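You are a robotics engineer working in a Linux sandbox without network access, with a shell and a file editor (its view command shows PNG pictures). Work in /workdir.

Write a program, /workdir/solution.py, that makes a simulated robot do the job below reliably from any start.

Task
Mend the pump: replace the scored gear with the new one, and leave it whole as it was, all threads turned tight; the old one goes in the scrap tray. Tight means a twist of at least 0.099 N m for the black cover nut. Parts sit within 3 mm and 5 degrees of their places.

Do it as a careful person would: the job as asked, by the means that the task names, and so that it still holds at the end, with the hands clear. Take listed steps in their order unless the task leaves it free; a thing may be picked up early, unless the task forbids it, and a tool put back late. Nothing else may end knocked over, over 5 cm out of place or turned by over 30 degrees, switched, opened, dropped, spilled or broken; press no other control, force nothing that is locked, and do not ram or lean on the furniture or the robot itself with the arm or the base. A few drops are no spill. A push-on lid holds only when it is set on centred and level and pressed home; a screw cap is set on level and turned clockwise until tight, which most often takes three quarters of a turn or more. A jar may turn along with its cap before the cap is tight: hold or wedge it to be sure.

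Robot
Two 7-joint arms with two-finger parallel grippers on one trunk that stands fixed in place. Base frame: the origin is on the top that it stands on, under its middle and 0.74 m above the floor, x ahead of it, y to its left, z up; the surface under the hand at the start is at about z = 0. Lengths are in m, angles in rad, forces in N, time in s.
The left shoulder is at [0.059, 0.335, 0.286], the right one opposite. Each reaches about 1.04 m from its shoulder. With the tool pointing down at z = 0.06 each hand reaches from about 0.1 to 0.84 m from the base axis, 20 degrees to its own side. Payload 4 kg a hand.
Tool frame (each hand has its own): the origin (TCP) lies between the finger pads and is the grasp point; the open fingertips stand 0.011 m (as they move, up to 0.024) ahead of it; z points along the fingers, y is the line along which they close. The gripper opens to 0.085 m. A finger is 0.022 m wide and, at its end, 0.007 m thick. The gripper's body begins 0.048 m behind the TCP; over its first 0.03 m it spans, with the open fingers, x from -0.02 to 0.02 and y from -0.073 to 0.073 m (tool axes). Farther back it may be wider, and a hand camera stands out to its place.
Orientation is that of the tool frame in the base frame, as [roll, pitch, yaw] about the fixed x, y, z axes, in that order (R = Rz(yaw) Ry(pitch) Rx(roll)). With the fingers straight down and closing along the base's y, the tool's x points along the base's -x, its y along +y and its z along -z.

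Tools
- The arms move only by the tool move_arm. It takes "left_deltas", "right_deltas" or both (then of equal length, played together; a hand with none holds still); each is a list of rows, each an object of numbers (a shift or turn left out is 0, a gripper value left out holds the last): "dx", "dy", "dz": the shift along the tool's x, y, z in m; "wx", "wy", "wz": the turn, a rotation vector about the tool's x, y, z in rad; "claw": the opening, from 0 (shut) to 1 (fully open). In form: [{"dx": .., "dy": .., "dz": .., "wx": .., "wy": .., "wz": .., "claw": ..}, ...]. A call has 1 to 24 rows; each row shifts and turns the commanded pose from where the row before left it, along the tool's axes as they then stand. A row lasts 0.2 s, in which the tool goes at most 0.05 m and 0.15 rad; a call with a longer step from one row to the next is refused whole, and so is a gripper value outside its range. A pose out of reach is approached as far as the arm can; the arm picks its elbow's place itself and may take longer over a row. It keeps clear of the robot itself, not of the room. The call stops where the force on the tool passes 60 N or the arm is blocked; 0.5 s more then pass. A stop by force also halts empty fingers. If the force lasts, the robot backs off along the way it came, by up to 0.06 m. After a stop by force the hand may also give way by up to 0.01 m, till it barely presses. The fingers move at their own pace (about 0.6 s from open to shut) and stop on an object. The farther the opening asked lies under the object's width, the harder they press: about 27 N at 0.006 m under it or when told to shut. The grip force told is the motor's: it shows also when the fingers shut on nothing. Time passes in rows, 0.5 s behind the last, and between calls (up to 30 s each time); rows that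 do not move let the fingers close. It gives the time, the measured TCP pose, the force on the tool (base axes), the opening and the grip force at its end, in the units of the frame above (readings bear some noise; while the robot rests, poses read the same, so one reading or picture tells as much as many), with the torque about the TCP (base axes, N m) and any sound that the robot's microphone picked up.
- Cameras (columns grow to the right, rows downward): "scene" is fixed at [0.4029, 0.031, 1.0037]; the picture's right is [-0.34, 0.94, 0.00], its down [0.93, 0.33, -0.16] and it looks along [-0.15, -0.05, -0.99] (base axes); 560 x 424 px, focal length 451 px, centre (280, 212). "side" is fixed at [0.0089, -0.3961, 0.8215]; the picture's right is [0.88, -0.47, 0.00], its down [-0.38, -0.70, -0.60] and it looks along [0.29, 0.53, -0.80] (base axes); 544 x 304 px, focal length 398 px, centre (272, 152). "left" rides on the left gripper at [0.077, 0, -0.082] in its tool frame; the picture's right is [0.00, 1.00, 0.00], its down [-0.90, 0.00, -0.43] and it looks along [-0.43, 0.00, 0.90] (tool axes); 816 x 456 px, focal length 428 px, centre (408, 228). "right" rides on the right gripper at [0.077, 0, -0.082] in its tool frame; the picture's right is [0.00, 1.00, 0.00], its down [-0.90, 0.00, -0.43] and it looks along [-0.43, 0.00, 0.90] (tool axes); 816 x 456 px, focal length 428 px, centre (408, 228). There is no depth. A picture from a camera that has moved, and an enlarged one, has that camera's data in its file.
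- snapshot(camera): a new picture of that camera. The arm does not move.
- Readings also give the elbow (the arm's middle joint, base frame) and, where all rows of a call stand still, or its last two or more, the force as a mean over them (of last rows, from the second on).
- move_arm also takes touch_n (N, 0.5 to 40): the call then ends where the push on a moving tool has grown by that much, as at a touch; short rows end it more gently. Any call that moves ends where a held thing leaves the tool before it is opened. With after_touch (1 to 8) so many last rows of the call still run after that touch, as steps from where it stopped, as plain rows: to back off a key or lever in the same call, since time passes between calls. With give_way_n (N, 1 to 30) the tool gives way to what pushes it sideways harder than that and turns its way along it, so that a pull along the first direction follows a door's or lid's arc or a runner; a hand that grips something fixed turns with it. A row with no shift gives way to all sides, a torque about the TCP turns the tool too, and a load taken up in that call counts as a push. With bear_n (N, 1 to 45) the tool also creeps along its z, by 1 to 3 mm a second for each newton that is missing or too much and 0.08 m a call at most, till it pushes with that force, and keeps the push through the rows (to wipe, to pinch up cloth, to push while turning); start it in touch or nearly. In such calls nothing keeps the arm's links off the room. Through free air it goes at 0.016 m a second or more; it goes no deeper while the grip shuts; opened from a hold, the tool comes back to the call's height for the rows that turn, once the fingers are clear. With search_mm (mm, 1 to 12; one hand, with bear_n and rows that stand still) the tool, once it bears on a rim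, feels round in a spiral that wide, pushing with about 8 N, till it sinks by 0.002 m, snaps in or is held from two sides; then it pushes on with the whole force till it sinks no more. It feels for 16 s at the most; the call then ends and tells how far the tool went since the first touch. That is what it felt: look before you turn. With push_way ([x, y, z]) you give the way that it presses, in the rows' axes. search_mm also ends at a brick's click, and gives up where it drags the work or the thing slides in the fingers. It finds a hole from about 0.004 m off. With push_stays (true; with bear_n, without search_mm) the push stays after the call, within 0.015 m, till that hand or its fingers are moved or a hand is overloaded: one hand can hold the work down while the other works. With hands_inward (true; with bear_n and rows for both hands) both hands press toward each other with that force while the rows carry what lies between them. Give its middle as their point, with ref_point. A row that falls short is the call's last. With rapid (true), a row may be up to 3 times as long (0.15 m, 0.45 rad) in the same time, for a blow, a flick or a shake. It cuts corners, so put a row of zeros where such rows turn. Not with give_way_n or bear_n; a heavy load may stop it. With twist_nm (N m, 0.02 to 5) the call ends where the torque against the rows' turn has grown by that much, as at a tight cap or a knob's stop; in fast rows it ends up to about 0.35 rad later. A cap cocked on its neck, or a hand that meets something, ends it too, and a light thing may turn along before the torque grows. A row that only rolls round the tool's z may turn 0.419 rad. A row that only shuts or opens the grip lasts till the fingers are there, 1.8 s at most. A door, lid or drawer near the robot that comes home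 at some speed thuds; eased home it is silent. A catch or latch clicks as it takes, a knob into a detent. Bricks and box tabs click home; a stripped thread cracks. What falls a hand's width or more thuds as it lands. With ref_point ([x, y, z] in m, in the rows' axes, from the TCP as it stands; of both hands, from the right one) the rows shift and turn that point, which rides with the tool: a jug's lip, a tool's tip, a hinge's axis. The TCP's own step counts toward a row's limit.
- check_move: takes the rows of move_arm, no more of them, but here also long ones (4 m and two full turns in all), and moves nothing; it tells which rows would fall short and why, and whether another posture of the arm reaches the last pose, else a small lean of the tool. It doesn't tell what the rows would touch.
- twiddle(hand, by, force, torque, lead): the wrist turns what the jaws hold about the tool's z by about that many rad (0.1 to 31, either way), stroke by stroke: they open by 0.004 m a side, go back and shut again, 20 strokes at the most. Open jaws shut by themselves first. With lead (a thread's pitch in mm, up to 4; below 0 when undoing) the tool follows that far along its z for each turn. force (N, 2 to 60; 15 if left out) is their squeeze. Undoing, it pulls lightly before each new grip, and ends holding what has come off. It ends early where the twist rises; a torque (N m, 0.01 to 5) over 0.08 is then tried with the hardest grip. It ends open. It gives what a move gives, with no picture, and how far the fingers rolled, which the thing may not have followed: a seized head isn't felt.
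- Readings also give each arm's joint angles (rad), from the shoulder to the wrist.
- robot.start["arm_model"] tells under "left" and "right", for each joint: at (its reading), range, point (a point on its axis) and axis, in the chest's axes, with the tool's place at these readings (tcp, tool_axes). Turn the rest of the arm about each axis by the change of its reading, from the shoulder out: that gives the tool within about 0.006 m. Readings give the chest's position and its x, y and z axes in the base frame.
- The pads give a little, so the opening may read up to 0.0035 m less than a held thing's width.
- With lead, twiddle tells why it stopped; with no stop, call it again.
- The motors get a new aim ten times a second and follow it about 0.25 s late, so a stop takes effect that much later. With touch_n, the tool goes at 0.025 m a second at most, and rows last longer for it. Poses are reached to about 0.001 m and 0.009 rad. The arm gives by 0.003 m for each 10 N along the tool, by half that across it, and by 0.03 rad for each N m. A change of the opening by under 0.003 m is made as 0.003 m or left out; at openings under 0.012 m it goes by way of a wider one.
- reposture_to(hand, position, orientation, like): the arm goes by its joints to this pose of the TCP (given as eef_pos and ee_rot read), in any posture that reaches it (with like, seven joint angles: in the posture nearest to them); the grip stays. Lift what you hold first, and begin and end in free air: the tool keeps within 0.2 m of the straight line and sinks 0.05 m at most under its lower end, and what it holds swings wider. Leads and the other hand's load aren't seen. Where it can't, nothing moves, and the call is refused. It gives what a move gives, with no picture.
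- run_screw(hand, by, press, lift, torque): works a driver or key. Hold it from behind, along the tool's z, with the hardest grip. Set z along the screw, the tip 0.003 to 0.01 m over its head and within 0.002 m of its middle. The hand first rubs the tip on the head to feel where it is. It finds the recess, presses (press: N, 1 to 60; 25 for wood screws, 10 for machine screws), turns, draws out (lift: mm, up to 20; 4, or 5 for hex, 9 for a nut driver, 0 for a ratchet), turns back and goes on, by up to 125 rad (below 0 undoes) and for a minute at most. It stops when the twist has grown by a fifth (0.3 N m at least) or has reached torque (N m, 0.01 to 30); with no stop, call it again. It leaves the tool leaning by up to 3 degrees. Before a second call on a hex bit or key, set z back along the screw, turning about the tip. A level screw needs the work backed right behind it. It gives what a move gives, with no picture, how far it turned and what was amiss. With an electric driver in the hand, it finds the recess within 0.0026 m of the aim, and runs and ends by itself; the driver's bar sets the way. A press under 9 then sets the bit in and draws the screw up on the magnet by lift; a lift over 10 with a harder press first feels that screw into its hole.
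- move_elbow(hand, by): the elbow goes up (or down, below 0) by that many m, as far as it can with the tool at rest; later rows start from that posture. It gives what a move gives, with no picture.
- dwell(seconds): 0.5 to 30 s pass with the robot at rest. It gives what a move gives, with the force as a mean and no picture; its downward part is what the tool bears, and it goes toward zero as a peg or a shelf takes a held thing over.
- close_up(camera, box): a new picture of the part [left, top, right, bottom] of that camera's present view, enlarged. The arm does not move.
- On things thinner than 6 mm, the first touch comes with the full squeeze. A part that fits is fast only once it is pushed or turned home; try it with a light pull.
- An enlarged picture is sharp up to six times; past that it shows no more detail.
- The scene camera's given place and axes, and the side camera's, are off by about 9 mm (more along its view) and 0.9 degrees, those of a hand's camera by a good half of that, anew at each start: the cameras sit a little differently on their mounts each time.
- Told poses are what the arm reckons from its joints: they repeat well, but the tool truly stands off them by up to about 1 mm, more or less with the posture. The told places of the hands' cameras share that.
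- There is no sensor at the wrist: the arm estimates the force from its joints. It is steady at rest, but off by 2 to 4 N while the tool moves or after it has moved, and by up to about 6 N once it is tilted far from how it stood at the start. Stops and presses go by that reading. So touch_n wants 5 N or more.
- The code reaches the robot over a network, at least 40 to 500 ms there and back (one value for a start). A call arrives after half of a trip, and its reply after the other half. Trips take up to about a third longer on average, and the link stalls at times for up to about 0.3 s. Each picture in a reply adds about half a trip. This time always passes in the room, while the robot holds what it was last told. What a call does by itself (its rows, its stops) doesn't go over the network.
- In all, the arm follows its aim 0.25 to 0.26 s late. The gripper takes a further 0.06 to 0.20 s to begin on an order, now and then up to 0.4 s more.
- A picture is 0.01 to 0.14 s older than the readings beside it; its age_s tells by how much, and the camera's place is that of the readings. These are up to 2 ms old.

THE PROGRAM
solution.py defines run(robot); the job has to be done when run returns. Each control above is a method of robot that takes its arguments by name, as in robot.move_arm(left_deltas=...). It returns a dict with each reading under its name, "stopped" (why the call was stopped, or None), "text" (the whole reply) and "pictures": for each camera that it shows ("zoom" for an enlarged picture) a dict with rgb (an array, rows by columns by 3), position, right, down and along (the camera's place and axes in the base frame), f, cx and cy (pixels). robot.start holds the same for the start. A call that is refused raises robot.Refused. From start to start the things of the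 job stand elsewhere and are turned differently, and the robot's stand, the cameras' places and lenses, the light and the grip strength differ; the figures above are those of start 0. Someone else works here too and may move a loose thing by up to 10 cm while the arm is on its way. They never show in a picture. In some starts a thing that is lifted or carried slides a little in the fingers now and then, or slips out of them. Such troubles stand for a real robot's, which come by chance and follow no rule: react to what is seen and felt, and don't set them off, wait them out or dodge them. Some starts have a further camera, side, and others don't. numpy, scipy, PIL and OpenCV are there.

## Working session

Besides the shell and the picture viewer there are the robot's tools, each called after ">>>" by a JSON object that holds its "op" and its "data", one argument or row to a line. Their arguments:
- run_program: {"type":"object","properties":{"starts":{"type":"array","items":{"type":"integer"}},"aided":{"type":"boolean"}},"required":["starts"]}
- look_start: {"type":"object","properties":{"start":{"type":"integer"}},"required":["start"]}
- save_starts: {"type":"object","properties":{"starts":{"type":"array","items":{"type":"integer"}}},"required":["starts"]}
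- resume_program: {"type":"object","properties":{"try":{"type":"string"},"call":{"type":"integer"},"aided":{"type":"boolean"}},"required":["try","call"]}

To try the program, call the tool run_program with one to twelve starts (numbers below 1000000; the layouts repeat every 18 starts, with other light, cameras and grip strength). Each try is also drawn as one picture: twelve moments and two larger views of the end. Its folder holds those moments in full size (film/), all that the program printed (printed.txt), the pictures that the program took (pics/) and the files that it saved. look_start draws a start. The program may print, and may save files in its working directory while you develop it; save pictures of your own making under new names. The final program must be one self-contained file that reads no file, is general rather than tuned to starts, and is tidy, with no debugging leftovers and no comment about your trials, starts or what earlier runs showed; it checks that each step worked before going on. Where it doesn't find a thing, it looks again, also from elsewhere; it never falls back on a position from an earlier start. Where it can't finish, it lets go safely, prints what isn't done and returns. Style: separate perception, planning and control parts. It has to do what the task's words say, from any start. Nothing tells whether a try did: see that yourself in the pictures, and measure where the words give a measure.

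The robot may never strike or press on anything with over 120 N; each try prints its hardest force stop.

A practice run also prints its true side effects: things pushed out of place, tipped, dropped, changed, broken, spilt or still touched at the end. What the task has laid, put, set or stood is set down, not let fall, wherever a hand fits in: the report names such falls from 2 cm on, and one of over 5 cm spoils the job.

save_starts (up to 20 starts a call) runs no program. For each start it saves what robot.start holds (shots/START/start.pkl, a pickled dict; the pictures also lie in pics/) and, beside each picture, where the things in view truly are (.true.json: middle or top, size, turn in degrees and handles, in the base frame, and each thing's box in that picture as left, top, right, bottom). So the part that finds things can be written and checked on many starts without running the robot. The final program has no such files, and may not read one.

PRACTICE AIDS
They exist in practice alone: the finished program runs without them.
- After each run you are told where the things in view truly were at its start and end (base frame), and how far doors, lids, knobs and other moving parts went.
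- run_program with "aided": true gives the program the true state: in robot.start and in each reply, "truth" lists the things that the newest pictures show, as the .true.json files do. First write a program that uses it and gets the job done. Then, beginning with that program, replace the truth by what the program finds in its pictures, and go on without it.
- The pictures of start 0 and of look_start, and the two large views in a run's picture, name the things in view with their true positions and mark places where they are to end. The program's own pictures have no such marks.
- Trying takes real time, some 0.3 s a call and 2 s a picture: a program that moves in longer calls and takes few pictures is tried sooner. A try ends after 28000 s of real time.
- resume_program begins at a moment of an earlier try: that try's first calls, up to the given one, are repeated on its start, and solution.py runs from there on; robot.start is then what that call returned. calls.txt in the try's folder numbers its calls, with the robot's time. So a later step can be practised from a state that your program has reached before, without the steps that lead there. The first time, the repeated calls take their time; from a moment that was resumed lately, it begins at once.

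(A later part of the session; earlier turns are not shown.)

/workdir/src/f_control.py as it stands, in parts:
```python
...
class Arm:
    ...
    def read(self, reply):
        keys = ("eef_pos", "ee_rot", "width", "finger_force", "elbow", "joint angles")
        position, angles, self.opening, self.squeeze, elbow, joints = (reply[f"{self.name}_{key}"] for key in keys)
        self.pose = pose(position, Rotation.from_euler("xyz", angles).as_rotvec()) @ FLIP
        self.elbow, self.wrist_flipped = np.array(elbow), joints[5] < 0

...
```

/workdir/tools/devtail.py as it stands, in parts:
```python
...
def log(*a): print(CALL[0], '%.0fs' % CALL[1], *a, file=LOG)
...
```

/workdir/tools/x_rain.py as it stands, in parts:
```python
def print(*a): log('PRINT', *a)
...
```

```bash
cd /workdir && cat tools/x_rain.py && cat tools/devtail.py 2>/dev/null | head -80; cat tools/build.py; wc -l src/*
```

```text
def print(*a): log('PRINT', *a)
import builtins
def rain(job, parts, first, count, seed, low_share):
    rng = np.random.default_rng(seed); h, sc, P = job.hands, job.scene, job.planner; tally = []
    def spot(part):
        pump = sc.pump.pose
        if rng.random() < low_share:
            kind = rng.choice(['board', 'gear board', 'gap', 'leaflet', 'tray']); r = part.shape.radius * 0.9
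            if kind == 'board': p = carry(pump, np.array([rng.choice([-1, 1]) * (77 + r + rng.uniform(0, 4)), rng.uniform(-100, 90), 0]) * MM)
            if kind == 'gear board': p = carry(pump, np.array([110 + r + rng.uniform(0, 4), rng.uniform(120, 240), 0]) * MM)
            if kind == 'gap': p = carry(pump, np.array([rng.uniform(-70, 70), 105, 0]) * MM)
            if kind == 'leaflet': p = carry(pump, np.array([rng.uniform(165, 190), rng.uniform(-190, 200), 0]) * MM)
            if kind == 'tray': p = carry(sc.tray.pose, np.array([rng.uniform(-42, 42), rng.uniform(-62, 62), 0]) * MM)
            return kind, p
        if rng.random() < 0.6: return 'pump', carry(pump, np.array([rng.uniform(-50, 50), rng.uniform(-60, 60), 0]) * MM)
        return 'way', carry(pump, np.array([rng.uniform(-100, 140), rng.uniform(-140, 140), 0]) * MM)
    def trial(part):
        done = []
        def step():
            if not done:
                h.take(part, P.parking_seat(part)); a = h.arm; done.append(1); a.rise()
                for _ in range(50):
                    kind, p = spot(part); hand = upright((*p[:2], CARRY_HEIGHT + a.lowest()), a.reach.bearing(pose(p)) + (2.3 * rng.choice([-1, 1]) if kind == 'leaflet' else rng.uniform(-1, 1)))
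                    if a.reach.allows(at_height(hand, 0.06)): break
                done.append(kind)
                if kind in ('pump', 'way'):
                    v = carry(upright((0, 0, 0), rng.uniform(0, 7)), X * rng.choice([0, 0.02, 0.035]))
                    a.travel(shifted(hand, -2 * v)); d = (a.aim @ FLIP)[:3, :3].T @ v
                    rows = [dict(dx=float(d[0]), dy=float(d[1]), dz=float(d[2])) for _ in range(4)]; rows[1]['claw'] = float(part.grip.opening + 0.015) / WIDEST
                else:
                    a.travel(hand); low = at_height(hand, a.lowest() + (0.045 if kind != 'tray' else 0.04))
                    a.go(low @ pose(turn=(0 if kind == 'leaflet' else rng.choice([0, 0.5])) * Y), pace=0.02); rows = [dict(claw=float(part.grip.opening + 0.01) / WIDEST), {}]
                log('DROP', part.name, kind, np.round(p[:2] * 1e3)); a.call('move_arm', **{a.name + '_deltas': rows}); a.aim = a.pose; a.load = None
                part.likely = part.likely[0], None
                raise Slip(part)
            h.deliver(part, P.parking_seat(part))
        try: job.attempt(step); ok = True
        except Exception: ok = False
        log('RESULT', part.name, done[1:], ok); tally.append(ok); return ok
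    def whole():
        k = 0
        while len(tally) < count and k < len(parts):
            if first[k]: job.attempt(first[k]); first[k] = None
            if not trial(parts[k]): k += 1; job.attempt(job.withdraw)
        builtins.print('drops', tally)
    return 'rain', whole
_steps0 = _steps
def _steps(self):
    s = _steps0(self); sc = self.scene; seed = int(abs(self.hands.arms[0].camera.whole.rgb.sum())) % 100000
    return s[:1] + [rain(self, sc.nuts, [s[1][1], s[2][1], s[3][1]], 8, seed, 0.4)]


# ---- development tail (never part of the final file) ----
import pickle, base64, time, traceback
LOG = open('log.txt', 'a', buffering=1)
np.set_printoptions(precision=2, suppress=True, linewidth=200)
CALL = [0, 0.0, 0]; FITS = []; JOB = []
def log(*a): print(CALL[0], '%.0fs' % CALL[1], *a, file=LOG)
def fmt(T): return '(%.1f %.1f %.1f) y%.1f t%.1f' % (*(T[:3, 3] * 1e3), yaw_of(T) / DEG, tilt_of(T) / DEG)
TRUTH = []
class Proxy:
    def __init__(self, robot): self.real = robot; self.start = robot.start; self.Refused = robot.Refused
    def __getattr__(self, control):
        def f(**k):
            try: r = getattr(self.real, control)(**k)
            except self.Refused as e:
                log('REFUSED', control, e); raise
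            CALL[0] += 1; CALL[1] = r.get('time', CALL[1])
            if control in ('snapshot', 'close_up'): CALL[2] += 1
            if 'truth' in r: TRUTH[:] = r['truth']
            return r
        return f
_call = Arm.call
def call(self, control, **k):
    r = _call(self, control, **k); n = self.name
    rows = k.get(n + '_deltas', ())
    snd = [l for l in r['text'].split('\n') if l.startswith(('sound', 'fingers rolled', 'note', 'short'))]
    log(' ', n[0], control[:4], len(rows), ' '.join('%s %.3g' % (a[:3], b) for a, b in k.items() if a in ('touch_n', 'torque')), fmt(self.pose), 'err', np.round((self.pose[:3, 3] - self.aim[:3, 3]) * 1e3, 1), np.round(turn_of(self.pose @ inverse(self.aim)) * 1e3).astype(int),
        'w %.1f ff %.0f' % (self.opening * 1e3, self.squeeze), 'F', np.round(r[n + '_wrist_force']).astype(int), 'q', np.round(np.array(r[n + '_joint angles'])[[2, 6]], 1), ('STOP ' + r['stopped'][:95]) if r['stopped'] else '', snd or '')
    return r
Arm.call = call
_view = View.__init__
def view(self, picture, camera, gains=1.0):
    _view(self, picture, camera, gains); self.n = CALL[2]; self.hidden = []
    self.told = np.eye(4); self.told[:3] = np.column_stack([picture[key] for key in ("right", "down", "along", "position")])
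View.__init__ = view
_hide = View.hide
def hide(self, points): _hide(self, points); self.hidden.append(cv2.convexHull(np.round(self.pixels(points)).astype(np.int32)))
View.hide = hide
def shapekey(s):
    for k in ('pump_shape(True)', 'pump_shape(False)', 'cover_shape()', 'gear_shape()', 'gear_shape(True)', 'gear_shape(True, PUMP_TOP - POCKET_FLOOR)', 'nut_shape()', 'tray_shape()', 'board_shape()'):
        if eval(k) is s: return k
def near_truth(T, key):
    word = {'pump': 'pump body', 'cove': 'cover', 'gear': 'gear', 'nut_': 'nut', 'tray': 'tray', 'boar': 'gear board'}[key[:4]]
    c = [t for t in TRUTH if t['name'].endswith(word) and 'centre' in t]
    if not c: return ''
    t = min(c, key=lambda t: length(np.array(t['centre'][:2]) - T[:2, 3]))
    return 'TRUE %s %s %s' % (np.array(t['centre']) * 1e3, t.get('yaw'), t.get('tilt'))
_locate = locate
def locate(shape, view, frame, spans, spread, within, tries=3):
    t = time.process_time(); T, s = _locate(shape, view, frame, spans, spread, within, tries); key = shapekey(shape); E = frame @ within
    if not QUIET[0] and key != 'board_shape()': log('   fit#%d' % view.n, key.replace('_shape', '')[:11], fmt(T), 'sup %.2f' % s, 'n', len(sighted(shape, view, inverse(view.camera) @ T)[0]), 'mv', np.round((T[:3, 3] - E[:3, 3]) * 1e3, 1), '%.1f' % (wrap(yaw_of(T) - yaw_of(E)) / DEG), near_truth(T, key))
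    FITS.append(dict(n=view.n, key=key, camera=view.camera, told=view.told, f=view.f, centre=view.centre, hidden=view.hidden, frame=frame, spans=spans, spread=spread, within=within, T=T, s=s, hand=JOB[0].hands.arm.pose, arm=JOB[0].hands.arm.name, load=JOB[0].hands.arm.load and JOB[0].hands.arm.load.name))
    return T, s
QUIET = [0]; _fit_loose = fit_loose
def fit_loose(shape, view, spot, floors):
    QUIET[0] = 1; T, s = _fit_loose(shape, view, spot, floors); QUIET[0] = 0; key = shapekey(shape)
    log('   loose#%d' % view.n, key.replace('_shape', '')[:11], fmt(T), 'sup %.2f' % s, near_truth(T, key)); return T, s
_fit_askew = fit_askew
def fit_askew(shape, view, *a):
    QUIET[0] = 1; T, s = _fit_askew(shape, view, *a); QUIET[0] = 0; key = shapekey(shape)
    log('   askew#%d' % view.n, key.replace('_shape', '')[:11], fmt(T), 'sup %.2f' % s, near_truth(T, key)); return T, s
_fit_mount = Camera.fit_mount
def fit_mount(self, p):
    ok = _fit_mount(self, p); d = inverse(self.told_mount) @ self.mount; log('MOUNT', ok, d[:3, 3] * 1e3, turn_of(d) * 1e3); return ok
Camera.fit_mount = fit_mount
_grasp = Planner.grasp
def grasp(self, arms, part, *a):
    t = time.process_time(); r = None
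    try: r = _grasp(self, arms, part, *a); return r
    finally:
        if part.cramped or not r: log('   GRASP', part.name, fmt(part.pose), 'cramped' * part.cramped, r and (r[0].name, fmt(r[1])), '%.1fs' % (time.process_time() - t), 'board', fmt(self.scene.board.pose))
Planner.grasp = grasp
_ho = height_over
def height_over(*a):
    h = _ho(*a); log('   height %.2f' % (h * 1e3)); return h
_si = Setback.__init__
def si(self, *a): Exception.__init__(self, *a); log('SETBACK', *a)
Setback.__init__ = si
def things(job): return [*job.scene.things, job.scene.board]
"""build.py final | dev [resume=RUN:STEP] [until=N] [only=a,b] [extra=file]"""
import sys,glob,base64,pickle
s=''.join(open(f).read().rstrip('\n')+'\n' for f in sorted(glob.glob('/workdir/src/[a-z]_*.py')))
if sys.argv[1]=='dev':
    o=dict(a.split('=') for a in sys.argv[2:]);opt=''
    if 'resume' in o:
        r,k=o['resume'].split(':');b=open(f'/workdir/runs/{r}/state{k}.pkl','rb').read();opt+='RESUME = %r\n'%base64.b64encode(b);print('resume call',pickle.loads(b)['call'])
    if 'until' in o: opt+='UNTIL = %s\n'%o['until']
    if 'only' in o: opt+='ONLY = [%s]\n'%o['only']
    s+=open('/workdir/tools/devtail.py').read().replace('#OPTIONS',opt)
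    if 'extra' in o: s+=open(o['extra']).read()
open('/workdir/solution.py','w').write(s);compile(s,'solution.py','exec');print(len(s.split('\n')),'lines')
  132 src/a_geometry.py
  385 src/b_edges.py
  203 src/c_models.py
  440 src/d_seeing.py
  267 src/e_planning.py
  352 src/f_control.py
  185 src/g_job.py
 1964 total
```

```bash
cd /workdir; ls runs | tail -30
```

```text
026_start102
026_start103
026_start104
026_start105
026_start106
026_start107
026_start108
026_start109
026_start110
026_start111
027_start112
027_start113
027_start114
027_start115
027_start116
027_start117
027_start118
027_start119
027_start120
027_start121
027_start122
027_start123
028_start61
028_start62
028_start63
028_start64
028_start65
028_start66
028_start67
028_start68
```

```bash
cd /workdir && python - <<'E'
s=open('tools/x_rain.py').read()
s=s.replace("def print(*a): log('PRINT', *a)\nimport builtins\n","import builtins\ndef print(*a, file=None): builtins.print(*a, file=file) if file else log('PRINT', *a)\n")
open('tools/x_rain.py','w').write(s)
E
sed -n 80,140p tools/devtail.py; cat src/g_job.py
```

```text
def things(job): return [*job.scene.things, job.scene.board]
def get_state(job):
    b = job.scene.bench
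    return dict(arm=job.hands.arm.name, arms={a.name: dict(aim=a.aim, rest=a.rest, strength=a.strength, mount=a.camera.mount, gains=a.camera.gains, told=a.camera.told_mount, f=a.camera.whole.f, load=a.load and a.load.name) for a in job.hands.arms},
                things={t.name: (t.host and t.host.name, t.place, shapekey(t.shape), t.fallen) for t in things(job)}, former={t.name: (t.likely[0], t.likely[1] and t.likely[1].name) for t in things(job) if t.likely[0] is not None}, bench=(np.packbits(b.bare), None, np.packbits(b.foreign)), call=CALL[0], cramped=[t.name for t in things(job) if t.cramped], tried=job.planner.tried)
def set_state(job, s):
    names = {t.name: t for t in things(job) + job.hands.arms}; job.hands.arm = names[s['arm']]; CALL[0] = s['call']; b = job.scene.bench
    for a in job.hands.arms:
        d = s['arms'][a.name]; a.aim = d['aim']; a.rest = d['rest']; a.camera.mount = d['mount']; a.camera.gains = d.get('gains', 1.0); a.camera.told_mount = d['told']; a.load = names.get(d['load']); a.strength = d.get('strength', 25)
    for n, (h, p, k, fa) in s['things'].items(): names[n].host = names.get(h); names[n].place = p; names[n].shape = eval(k); names[n].fallen = fa
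    for n, (p, h) in s.get('former', {}).items(): names[n].likely = p, names.get(h)
    for n in s.get('cramped', ()): names[n].cramped = True
    b.bare, b.foreign = (np.unpackbits(s['bench'][k])[:b.bare.size].reshape(b.bare.shape) > 0 for k in (0, 2))
    b.heights = 4 * b.CELL * cv2.distanceTransform(b.foreign.astype(np.uint8), cv2.DIST_L2, 5)
RESUME = None; UNTIL = None; ONLY = None
#OPTIONS
_init = Job.__init__
NOW = [0]
_recover = Hands.recover
def recover(self, setback, afresh):
    kind = type(setback).__name__; who = getattr(setback, 'part', None) or getattr(setback, 'thing', None)
    s = get_state(JOB[0]); s.update(step=NOW[0], arm_model=JOB[0].model[0], chest=JOB[0].model[1], setback=(kind, who and who.name))
    if setback: pickle.dump(s, open('stateS%d.pkl' % CALL[0], 'wb'))
    return _recover(self, setback, afresh)
Hands.recover = recover
def init(self, robot):
    self.pending = None
    if RESUME:
        s = pickle.loads(base64.b64decode(RESUME)); real = robot.start
        r = robot
        if 'left_eef_pos' not in real: real = robot.real.dwell(seconds=0.5); s['call'] += 1
        r.start = dict(real, arm_model=s['arm_model'], pictures={n: dict(rgb=np.zeros((456, 816, 3)), f=d['f'], cx=408., cy=228., right=X, down=Y, along=Z, position=Z) for n, d in s['arms'].items()})
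        r.start.setdefault('chest position', s['chest']); _init(self, r); set_state(self, s); self.first = s['step']
        if 'setback' in s: self.pending = eval(s['setback'][0])(([t for t in things(self) if t.name == s['setback'][1]] + ['resumed'])[0])
        self.model = s['arm_model'], s['chest']
    else:
        _init(self, robot); self.first = 0; self.model = robot.start['arm_model'], robot.start['chest position']
    JOB.append(self)
Job.__init__ = init
_steps = Job.steps
def steps(self):
    def wrapped(k, name, f):
        def g():
            log('STEP', k, name); NOW[0] = k
            if self.pending: p, self.pending = self.pending, None; raise p
            s = get_state(self); s.update(step=k, arm_model=self.model[0], chest=self.model[1])
            if not os.path.exists('state%d.pkl' % k): pickle.dump(s, open('state%d.pkl' % k, 'wb'))
            f()
        return g
    return [(name, wrapped(k, name, f)) for k, (name, f) in enumerate(_steps(self)) if self.first <= k < (UNTIL or 99) and (not ONLY or k in ONLY)]
Job.steps = steps
import os
_attempt = Job.attempt
def attempt(self, step):
    try: return _attempt(self, step)
    except Exception: log('Error', traceback.format_exc()); raise
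Job.attempt = attempt
_run = run
def run(robot):
    try: _run(Proxy(robot))
    except Exception: print(traceback.format_exc()[-500:]); log(traceback.format_exc())


# ======================================================================================
# The job
# ======================================================================================

TIGHT = 0.099


class Job:
    """The steps of the repair. Each starts from what the scene holds, so it can be taken up again."""

    def __init__(self, robot):
        self.scene = Scene()
        self.planner = Planner(self.scene)
        self.hands = Hands(robot, self.scene, self.planner)

    def steps(self):
        def for_each_nut(words, action):
            return [(words.format(nut.name), functools.partial(action, nut, stud))
                    for nut, stud in zip(self.scene.nuts, STUDS)]

        return [("looking over the bench", self.prepare),
                *for_each_nut("taking off the {}", self.take_off_nut),
                ("taking off the cover", self.take_off_cover),
                ("scrapping the scored gear", self.scrap_old_gear),
                ("fitting the new gear", self.fit_new_gear),
                ("putting the cover back", self.put_on_cover),
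                *for_each_nut("putting the {} back", self.put_on_nut),
                *for_each_nut("tightening the {}", self.tighten),
                ("checking the work", self.check_work)]

    def attempt(self, step):
        """Does a step, and takes it up again after each setback."""
        setback = None
        for count in range(ATTEMPTS):
            try:
                if setback:
                    self.hands.recover(setback, afresh=count % 3 == 0)
                return step()
            except Setback as why:
                print(f"Setback: {why}.")
                setback = why
        raise Trouble(setback)

    def prepare(self):
        self.hands.get_ready()
        self.hands.search(self.scene.pump, self.scene.tray, self.scene.new_gear)

    def take_off_nut(self, nut, stud):
        if nut.host is self.scene.pump:
            self.unscrew(nut, stud)
        self.hands.deliver(nut, self.planner.parking_seat(nut))

    def take_off_cover(self):
        self.hands.deliver(self.scene.cover, self.planner.parking_seat(self.scene.cover))

    def scrap_old_gear(self):
        try:
            self.hands.deliver(self.scene.old_gear, self.planner.tray_seat())
        except OutOfReach:
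            if self.scene.old_gear.host is not self.scene.tray:
                raise

    def fit_new_gear(self):
        """Takes the new gear, sees how the drive gear's teeth stand, and lowers it between them."""
        hands, drive, gear = self.hands, self.scene.drive, self.scene.new_gear
        hands.take(gear, self.planner.gear_seat())
        arm, hand = hands.arm, hands.goal(self.planner.gear_seat()) @ inverse(gear.place)
        arm.travel(viewpoint(carry(drive.pose, drive.shape.face * MM * Z), yaw_of(hand), CARRY_HEIGHT + arm.lowest()))
        self.scene.confirm(arm.camera, self.scene.pump)
        if not self.scene.look_at(arm.camera, drive):
            raise Setback("the drive gear's teeth can't be made out")
        hands.deliver(gear, self.planner.gear_seat())

    def put_on_cover(self):
        self.hands.deliver(self.scene.cover, self.planner.cover_seat())

    def put_on_nut(self, nut, stud):
        """Sets a nut on its stud and runs it down, with a light grip, to just short of the cover."""
        hands, seat = self.hands, self.planner.nut_seat(stud)
        if nut.host is self.scene.pump:
            hands.reach_for(nut, twist=STROKE / 2)
        else:
            hands.take(nut, seat)
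            goal = hands.set_down(seat)
            hands.arm.load = None
            nut.put(goal, self.scene.pump)
            self.stroke(nut, -STROKE)
        for _ in range(16):
            squaring = self.regrip(nut, stud, STROKE / 2)
            left = (nut.place[2, 3] / MM - COVER_TOP) / PITCH * 2 * math.pi - 0.6
            if left < 0.3:
                return
            hands.arm.shut(nut, 12 * MM, squaring)
            self.stroke(nut, -min(left, STROKE))
        raise Trouble(f"the {nut.name} does not go down its thread")

    def tighten(self, nut, stud):
        """Turns a nut until it sits on the cover and no longer yields to a twist well over the one asked for."""
        if nut.host is not self.scene.pump:
            self.put_on_nut(nut, stud)
        self.hands.reach_for(nut, twist=30 * DEG)
        arm = self.hands.arm
        firm = float(np.clip(0.0064 * arm.strength, 1.2 * TIGHT, 1.6 * TIGHT))
        squaring = self.regrip(nut, stud, 30 * DEG)
        for torque in (firm,) * 8 + (1.1 * TIGHT,) * 3:
            arm.run(squaring)
            before = yaw_of(nut.pose)
            held = arm.twiddle(2.0, torque)
            if held:
                nut.place[2, 3] = COVER_TOP * MM
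            nut.put(upright(nut.pose[:3, 3], yaw_of(arm.pose)), self.scene.pump)
            squaring = self.regrip(nut, stud, 30 * DEG)
            turned = abs(wrap(yaw_of(nut.pose) - before, FLAT))
            if held and turned < 4 * DEG and nut.place[2, 3] < (COVER_TOP + 2.5) * MM:
                return print(f"The {nut.name} is tight: it stands firm against {torque:.3f} N m.")
        raise Trouble(f"the {nut.name} does not get tight")

    def check_work(self):
        """Sees from above that the cover and the nuts are on the pump and the scored gear is in the tray."""
        scene = self.scene
        self.hands.search(scene.pump, scene.tray)
        scene.confirm(self.hands.arm.camera, scene.cover, *scene.nuts, scene.old_gear)
        for part in (scene.new_gear, scene.cover, *scene.nuts):
            if part.host is not scene.pump:
                raise Trouble(f"the {part.name} is not on the pump")
        if scene.old_gear.host is not scene.tray:
            self.scrap_old_gear()

    def unscrew(self, nut, stud):
        """Turns a nut off its stud, stroke by stroke; it ends holding it."""
        self.hands.reach_for(nut, twist=-STROKE / 2)
        arm = self.hands.arm
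        for count in range(16):
            arm.shut(nut, first=self.regrip(nut, stud, -STROKE / 2))
            if count == 0:
                self.stroke(nut, FLAT / 2)
                if arm.opening > nut.grip.width + 0.8 * MM:
                    raise Setback(f"the jaws slip round the {nut.name}")
            self.stroke(nut, STROKE - (FLAT / 2 if count == 0 else 0))
            if nut.place[2, 3] > (THREAD_TOP + 0.3) * MM:
                held = inverse(arm.pose) @ nut.pose
                if not arm.slide(7 * MM, 8, pace=2 * MM):
                    nut.place[2, 3] = THREAD_TOP * MM
                    self.hands.take_hold(nut)
                    nut.place = held
                    return
        raise Trouble(f"the {nut.name} does not come off")

    def stroke(self, nut, angle):
        arm = self.hands.arm
        arm.run(arm.screw(nut, angle), rapid=True)
        nut.put(nut.pose @ along_thread(angle), self.scene.pump)

    def regrip(self, nut, stud, twist):
        """Opens the jaws, winds the wrist to about this twist and looks; gives steps that square them to the nut."""
        arm = self.hands.arm
        arm.wind_to(hand_on_nut(arm.reach, nut, twist), nut.grip.opening)
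        self.scene.look_at_nut(arm.camera, nut, stud)
        return arm.way_to(hand_on_nut(arm.reach, nut, arm.reach.twist(arm.aim)))

    def withdraw(self):
        """Lays down what is still held, and takes the hand out of the way."""
        hands = self.hands
        hands.recover(None, afresh=False)
        if hands.arm.load:
            hands.lay_down()
        hands.arm.travel(hands.arm.rest)


def run(robot):
    job = Job(robot)
    steps = job.steps()
    try:
        while steps:
            job.attempt(steps[0][1])
            steps.pop(0)
        print("The pump is mended.")
    except Exception as why:
        print(f"Stopped: {why}. Not done: {', '.join(name for name, _ in steps)}.")
    try:
        job.attempt(job.withdraw)
    except Exception as why:
        print(f"The hands are not clear: {why}.")
```

```bash
cd /workdir && cat src/e_planning.py
```

```text
# ======================================================================================
# Planning
# ======================================================================================
# A hand's frame lies at the grasp point, with z up its wrist and x toward its camera.

CARRY_HEIGHT = (PUMP_TOP + 15) * MM
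STROKE = 240 * DEG


@dataclass(frozen=True)
class Seat:
    """Where a part is to go: at any of `places` on a host, or on the bare mat if there is none.

    The part slides the last `depth` (m) into a close fit. The wrist should end up twisted by `twist`.
    """
    host: Thing
    places: tuple
    depth: float = 0.0
    twist: float = 0.0


def turns_of(T, period):
    """A pose, turned about its own z by every multiple of an angle."""
    return [T @ pose(turn=yaw * Z) for yaw in np.arange(0, 2 * math.pi - 1e-6, period)]


def along_thread(angle):
    """How a nut moves when it is turned by this angle; anticlockwise undoes it."""
    return upright(angle / (2 * math.pi) * PITCH * MM * Z, angle)


def at_height(T, height):
    return shifted(T, (height - T[2, 3]) * Z)


def approach(hand, height):
    """Where a hand sets out at this height so as to come down with its pads on either side of what it grasps."""
    way = Z - hand[2, 1] * hand[:3, 1]
    return shifted(hand, way * (height - hand[2, 3]) / way[2])


def hands_on(part, lean=0.0):
    """The poses in which a hand with this lean can shut on a part."""
    grip = part.grip
    if not part.fallen:
        return [part.pose @ upright(grip.tips, yaw) @ grip.leaning(lean) for yaw in grip.yaws]
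    if tilt_of(part.pose) < 160 * DEG:
        ways = [side * part.pose[:3, 2] for side in (1, -1) if side * lean >= 0]
    else:
        ways = [T[:3, 0] for T in turns_of(part.pose, FLAT)]
    tips = (*carry(part.pose, grip.tips)[:2], part.shape.lowest(part.pose) + 0.14 * grip.width)
    return [upright(tips, math.atan2(y, x)) @ grip.leaning(lean) for x, y, _ in ways]


def pinches(part):
    """The poses in which a hand can pinch a part however it lies, in groups: the best group first.

    The pads may stand to one side of the part and above its foot, so long as they still cover its upper half.
    """
    grip, points, frames = part.grip, carry(part.pose, part.outline(0)), []
    for yaw in grip.yaws:
        frame = upright((*carry(part.pose, grip.tips)[:2], points[:, 2].min()), yaw)
        across = carry(inverse(frame), points)[:, 1]
        frames.append(frame @ pose((across.min() + across.max()) / 2 * Y))
    height = np.ptp(points[:, 2])
    for share, lean, offset in itertools.product((0.2, 0.45, 0.62), grip.leans, (0, 4, -4, 8, -8)):
        hand = pose((offset * MM, 0, share * height)) @ grip.leaning(lean)
        x, _, z = carry(inverse(hand), 0.76 * height * Z)
        if abs(x) < 8.5 * MM and z > 1 * MM - fingertip(grip.width):
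            yield [frame @ hand for frame in frames]


def hand_on_nut(reach, nut, twist):
    """The pose of the hand on a nut's flats that is nearest to this twist of the wrist."""
    return min(hands_on(nut), key=lambda hand: abs(reach.twist(hand) - twist))


def rolled(part, grasp):
    """The pose of a fallen part on the floor once the hand that holds it has rolled it toward upright."""
    lean = min(ROLL_LEANS) if inverse(grasp)[0, 2] > 0 else max(ROLL_LEANS)
    T = part.grip.leaning(lean) @ inverse(grasp)
    return shifted(T, max(-part.shape.lowest(T), 1 * MM) * Z)


def viewpoint(point, yaw, height):
    """A pose of the hand at this height from which its camera sees a point past whatever the hand holds."""
    ahead = 0.077 - (height + 0.082 - point[2]) * math.tan(11 * DEG)
    return upright((*point[:2], height), yaw) @ pose(-ahead * X)


class Reach:
    """What one arm can reach, and the ways there."""

    NEAREST, FARTHEST, CLEAR_OF_OTHER, MOST_TWIST = 0.255, 0.715, 0.165, 150 * DEG

    def __init__(self, start, name):
        model = start["arm_model"][name]
        self.shoulder = np.add(model["point"][1], start["chest position"])
        self.wrist = length(np.subtract(model["tcp"], model["point"][5])) * Z
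        self.side = math.copysign(1, self.shoulder[1])
        self.barred = [(self.shoulder * (1, -1, 1), self.CLEAR_OF_OTHER)]

    def bearing(self, hand):
        x, y, _ = carry(hand, self.wrist) - self.shoulder
        return math.atan2(y, x)

    def twist(self, hand):
        """How far the last joint is from the middle of its range when the elbow is up."""
        return wrap(yaw_of(hand) - self.bearing(hand))

    def allows(self, hand):
        """Whether the hand can take a pose, and come down to it from above."""
        wrists = [carry(T, self.wrist) for T in (hand, at_height(hand, CARRY_HEIGHT + 0.055))]
        return (tilt_of(hand) < MOST_LEAN and abs(self.twist(hand)) < self.MOST_TWIST
                and all(self.NEAREST < length(wrist - self.shoulder) < self.FARTHEST for wrist in wrists)
                and all(length((wrists[0] - centre)[:2]) > radius for centre, radius in self.barred))

    def bar(self, hand):
        """Notes a pose in free air that the arm has turned out not to reach."""
        self.barred.append((carry(hand, self.wrist), 0.03))

    def untwisted(self, position):
        return upright(position, self.bearing(pose(position)))

    def lookouts(self):
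        """Poses from which the camera looks straight down on the whole bench, each well apart from the last."""
        return [pose((x, self.side * y, 0.36), 0.445 * Y) @ pose(turn=math.pi * Z)
                for x, y in ((0.33, 0.0), (0.4, 0.13), (0.27, -0.07), (0.28, 0.11), (0.38, -0.03), (0.33, 0.14))]

    def elbow_up(self, hand):
        """Joint angles near those with which the arm holds an untwisted hand with its elbow up."""
        return [-self.side * self.bearing(hand), 0.3, 0.0, 1.3, 0.0, 1.5, 0.0]

    def swing(self, hand, elbow):
        """How far the elbow has swung out of the upright plane through shoulder and wrist."""
        return abs(carry(upright((0, 0, 0), -self.bearing(hand)), elbow - self.shoulder)[1])

    def path(self, start, end, pace):
        """Poses along a straight line, at most `pace` apart; the wrist turns the way that its range allows."""
        first, last = (upright(T[:3, 3], yaw_of(T)) for T in (start, end))
        leans = inverse(first) @ start, inverse(last) @ end
        turn = self.twist(end) - self.twist(start) + wrap(self.bearing(end) - self.bearing(start))
        shift = end[:3, 3] - start[:3, 3]
        count = max(1, math.ceil(length(shift) / pace), math.ceil((abs(turn) + apart(*leans)[1]) / 0.14))
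        return [upright(start[:3, 3] + share * shift, yaw_of(start) + share * turn) @ blend(*leans, share)
                for share in np.arange(1, count + 1) / count]


class Planner:
    """Chooses arms, grasps and places for the things of a scene. No pinch is chosen that is among the `tried`."""

    def __init__(self, scene):
        self.scene, self.tried = scene, []

    def is_clear(self, hand, part, host):
        """Whether a hand with open jaws, round a part that sits on this host, touches nothing else."""
        scene = self.scene
        if host is scene.pump:
            x, y, _ = (inverse(upright(hand[:3, 3], yaw_of(hand))) @ host.pose @ in_pump(DRIVE, PUMP_TOP))[:3, 3]
            return part.grip is not GEAR_GRIP or abs(x) > 27 * MM or abs(y) > 50 * MM
        for points in (carry(hand, points) for points in hand_points(part.grip.opening)):
            if np.any(scene.bench.heights[scene.bench.cells(points)] > np.maximum(points[:, 2], 35 * MM)):
                return False
            if any(other.shape.contains(carry(inverse(other.pose), points) / MM).any()
                   for other in (scene.board, *scene.things) if other is not part):
                return False
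        return True

    def best_hand(self, arm, part, host, hands, twist, play=0.0):
        """Of these poses of the hand, the one nearest to this twist that is clear and within reach; or None.

        It has to be so even when it is shifted sideways by `play`.
        """
        for hand in sorted(hands, key=lambda hand: abs(arm.reach.twist(hand) - twist)):
            nearby = (shifted(hand, shift) for shift in grid((play, play, 0), 1))
            if all(arm.reach.allows(T) and self.is_clear(T, part, host) for T in nearby):
                return hand
        return None

    def goals(self, arm, part, grasp, seat):
        """The poses that would do for a part, in groups: the best group first."""
        places = [seat.host.pose @ place if seat.host else place for place in seat.places]
        if part.grip.pinch:
            lying = shifted(part.pose, -np.append(part.pose[:2, 3], part.shape.lowest(part.pose)))
            yield from ([T @ lying for T in turns_of(place, 20 * DEG)] for place in places)
        elif part.fallen:
            for choosy, place in itertools.product((True, False), places):
                yield [T @ rolled(part, grasp) for T in turns_of(place, 20 * DEG)
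                       if not choosy or self.can_roll(arm, part, T)]
        else:
            yield from (turns_of(place, part.shape.period) for place in places)

    def can_roll(self, arm, part, place):
        """Whether the hand can lean fully both ways at a place."""
        hands = (place @ part.grip.leaning(lean) for lean in (min(ROLL_LEANS), max(ROLL_LEANS)))
        return all(arm.reach.allows(hand) and self.is_clear(hand, part, None) for hand in hands)

    def goal(self, arm, part, grasp, seat):
        """The pose that an arm best takes a part to when it holds it in this way, or None.

        A place on the mat leaves the hand some play, so that it can fetch the part again.
        """
        play = 0.0 if seat.host else 4 * MM
        for group in self.goals(arm, part, grasp, seat):
            hand = self.best_hand(arm, part, seat.host, [goal @ grasp for goal in group], seat.twist, play)
            if hand is not None:
                return hand @ inverse(grasp)
        return None

    def is_tried(self, hand):
        return any(distance < 3 * MM and angle < 18 * DEG for distance, angle in (apart(hand, T) for T in self.tried))

    def grasp(self, arms, part, seat=None, twist=0.0):
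        """The first of these arms that can take a part and bring it to its seat, and its hand's pose on the part."""
        if part.grip.pinch:
            groups = [[hand for hand in group if not self.is_tried(hand)] for group in pinches(part)]
        else:
            groups = [hands_on(part, lean) for lean in part.grip.leans]
        plays = (0,) if part.host is self.scene.pump else (4, 2, 0.5) if part.cramped else (2,)
        for play, hands, arm in itertools.product(plays, groups, arms):
            hand = self.best_hand(arm, part, part.host, hands, twist, play * MM)
            if hand is not None and (not seat or self.goal(arm, part, inverse(part.pose) @ hand, seat) is not None):
                return arm, hand
        raise OutOfReach(part)

    def spare_room(self, part, reserved=()):
        """For every cell of the bench: how much more bare mat there is than a part and the fingers need."""
        scene = self.scene
        obstacles = [other.corners(0) for other in scene.parts if other is not part and other.host is None]
        outline = carry(upright((0, 0, 0), yaw_of(scene.pump.pose)), part.outline(0))
        return scene.bench.room(outline, [*obstacles, *reserved]) - (6 * MM if part is scene.cover else 20 * MM)

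    def still_free(self, part, seat):
        """A seat on the mat without those places that have turned out to be taken."""
        room = self.spare_room(part)
        return Seat(None, tuple(place for place in seat.places if room[self.scene.bench.cells(place[:3, 3])] > 0))

    def parking_seat(self, part):
        """Places on the bare mat: those that are near the pump and have plenty of room first.

        The best place for the cover is kept free while that is still on the pump.
        """
        cover, reserved = self.scene.cover, []
        if part is not cover and cover.host is self.scene.pump:
            reserved = [carry(T, cover.outline(0)) for T in self.parking_seat(cover).places[:1]]
        pump, places, room = self.scene.pump.pose, self.scene.bench.places, self.spare_room(part, reserved)
        plenty = 9 * MM if part is cover else 30 * MM if part.fallen else 16 * MM
        distance = np.linalg.norm(places[..., :2] - pump[:2, 3], axis=2)
        score = np.where((room > 3 * MM) & (places[..., 0] > 0.2), 1 + 6 * np.minimum(room, plenty) - distance, 0)
        return Seat(None, tuple(upright(places[cell], yaw_of(pump)) for cell in peaks(score, places, 0.03, 40)))

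    def tray_seat(self):
        places = sorted(grid((0.025, 0.04), 0.025), key=length)
        return Seat(self.scene.tray, tuple(pose((*place, TRAY_FLOOR * MM)) for place in places))

    def gear_seat(self):
        """The idler's pocket, with the teeth turned so as to fit between those of the drive gear."""
        place = in_pump(IDLER, POCKET_FLOOR) @ pose(turn=(TOOTH / 2 - yaw_of(self.scene.drive.place)) * Z)
        return Seat(self.scene.pump, (place,), (BODY_TOP - POCKET_FLOOR) * MM)

    def cover_seat(self):
        return Seat(self.scene.pump, (in_pump((0, 0), BODY_TOP),), (PUMP_TOP - BODY_TOP) * MM)

    def nut_seat(self, stud):
        return Seat(self.scene.pump, (in_pump(stud, THREAD_TOP),), (STUD_TOP - THREAD_TOP) * MM, STROKE / 2)
```

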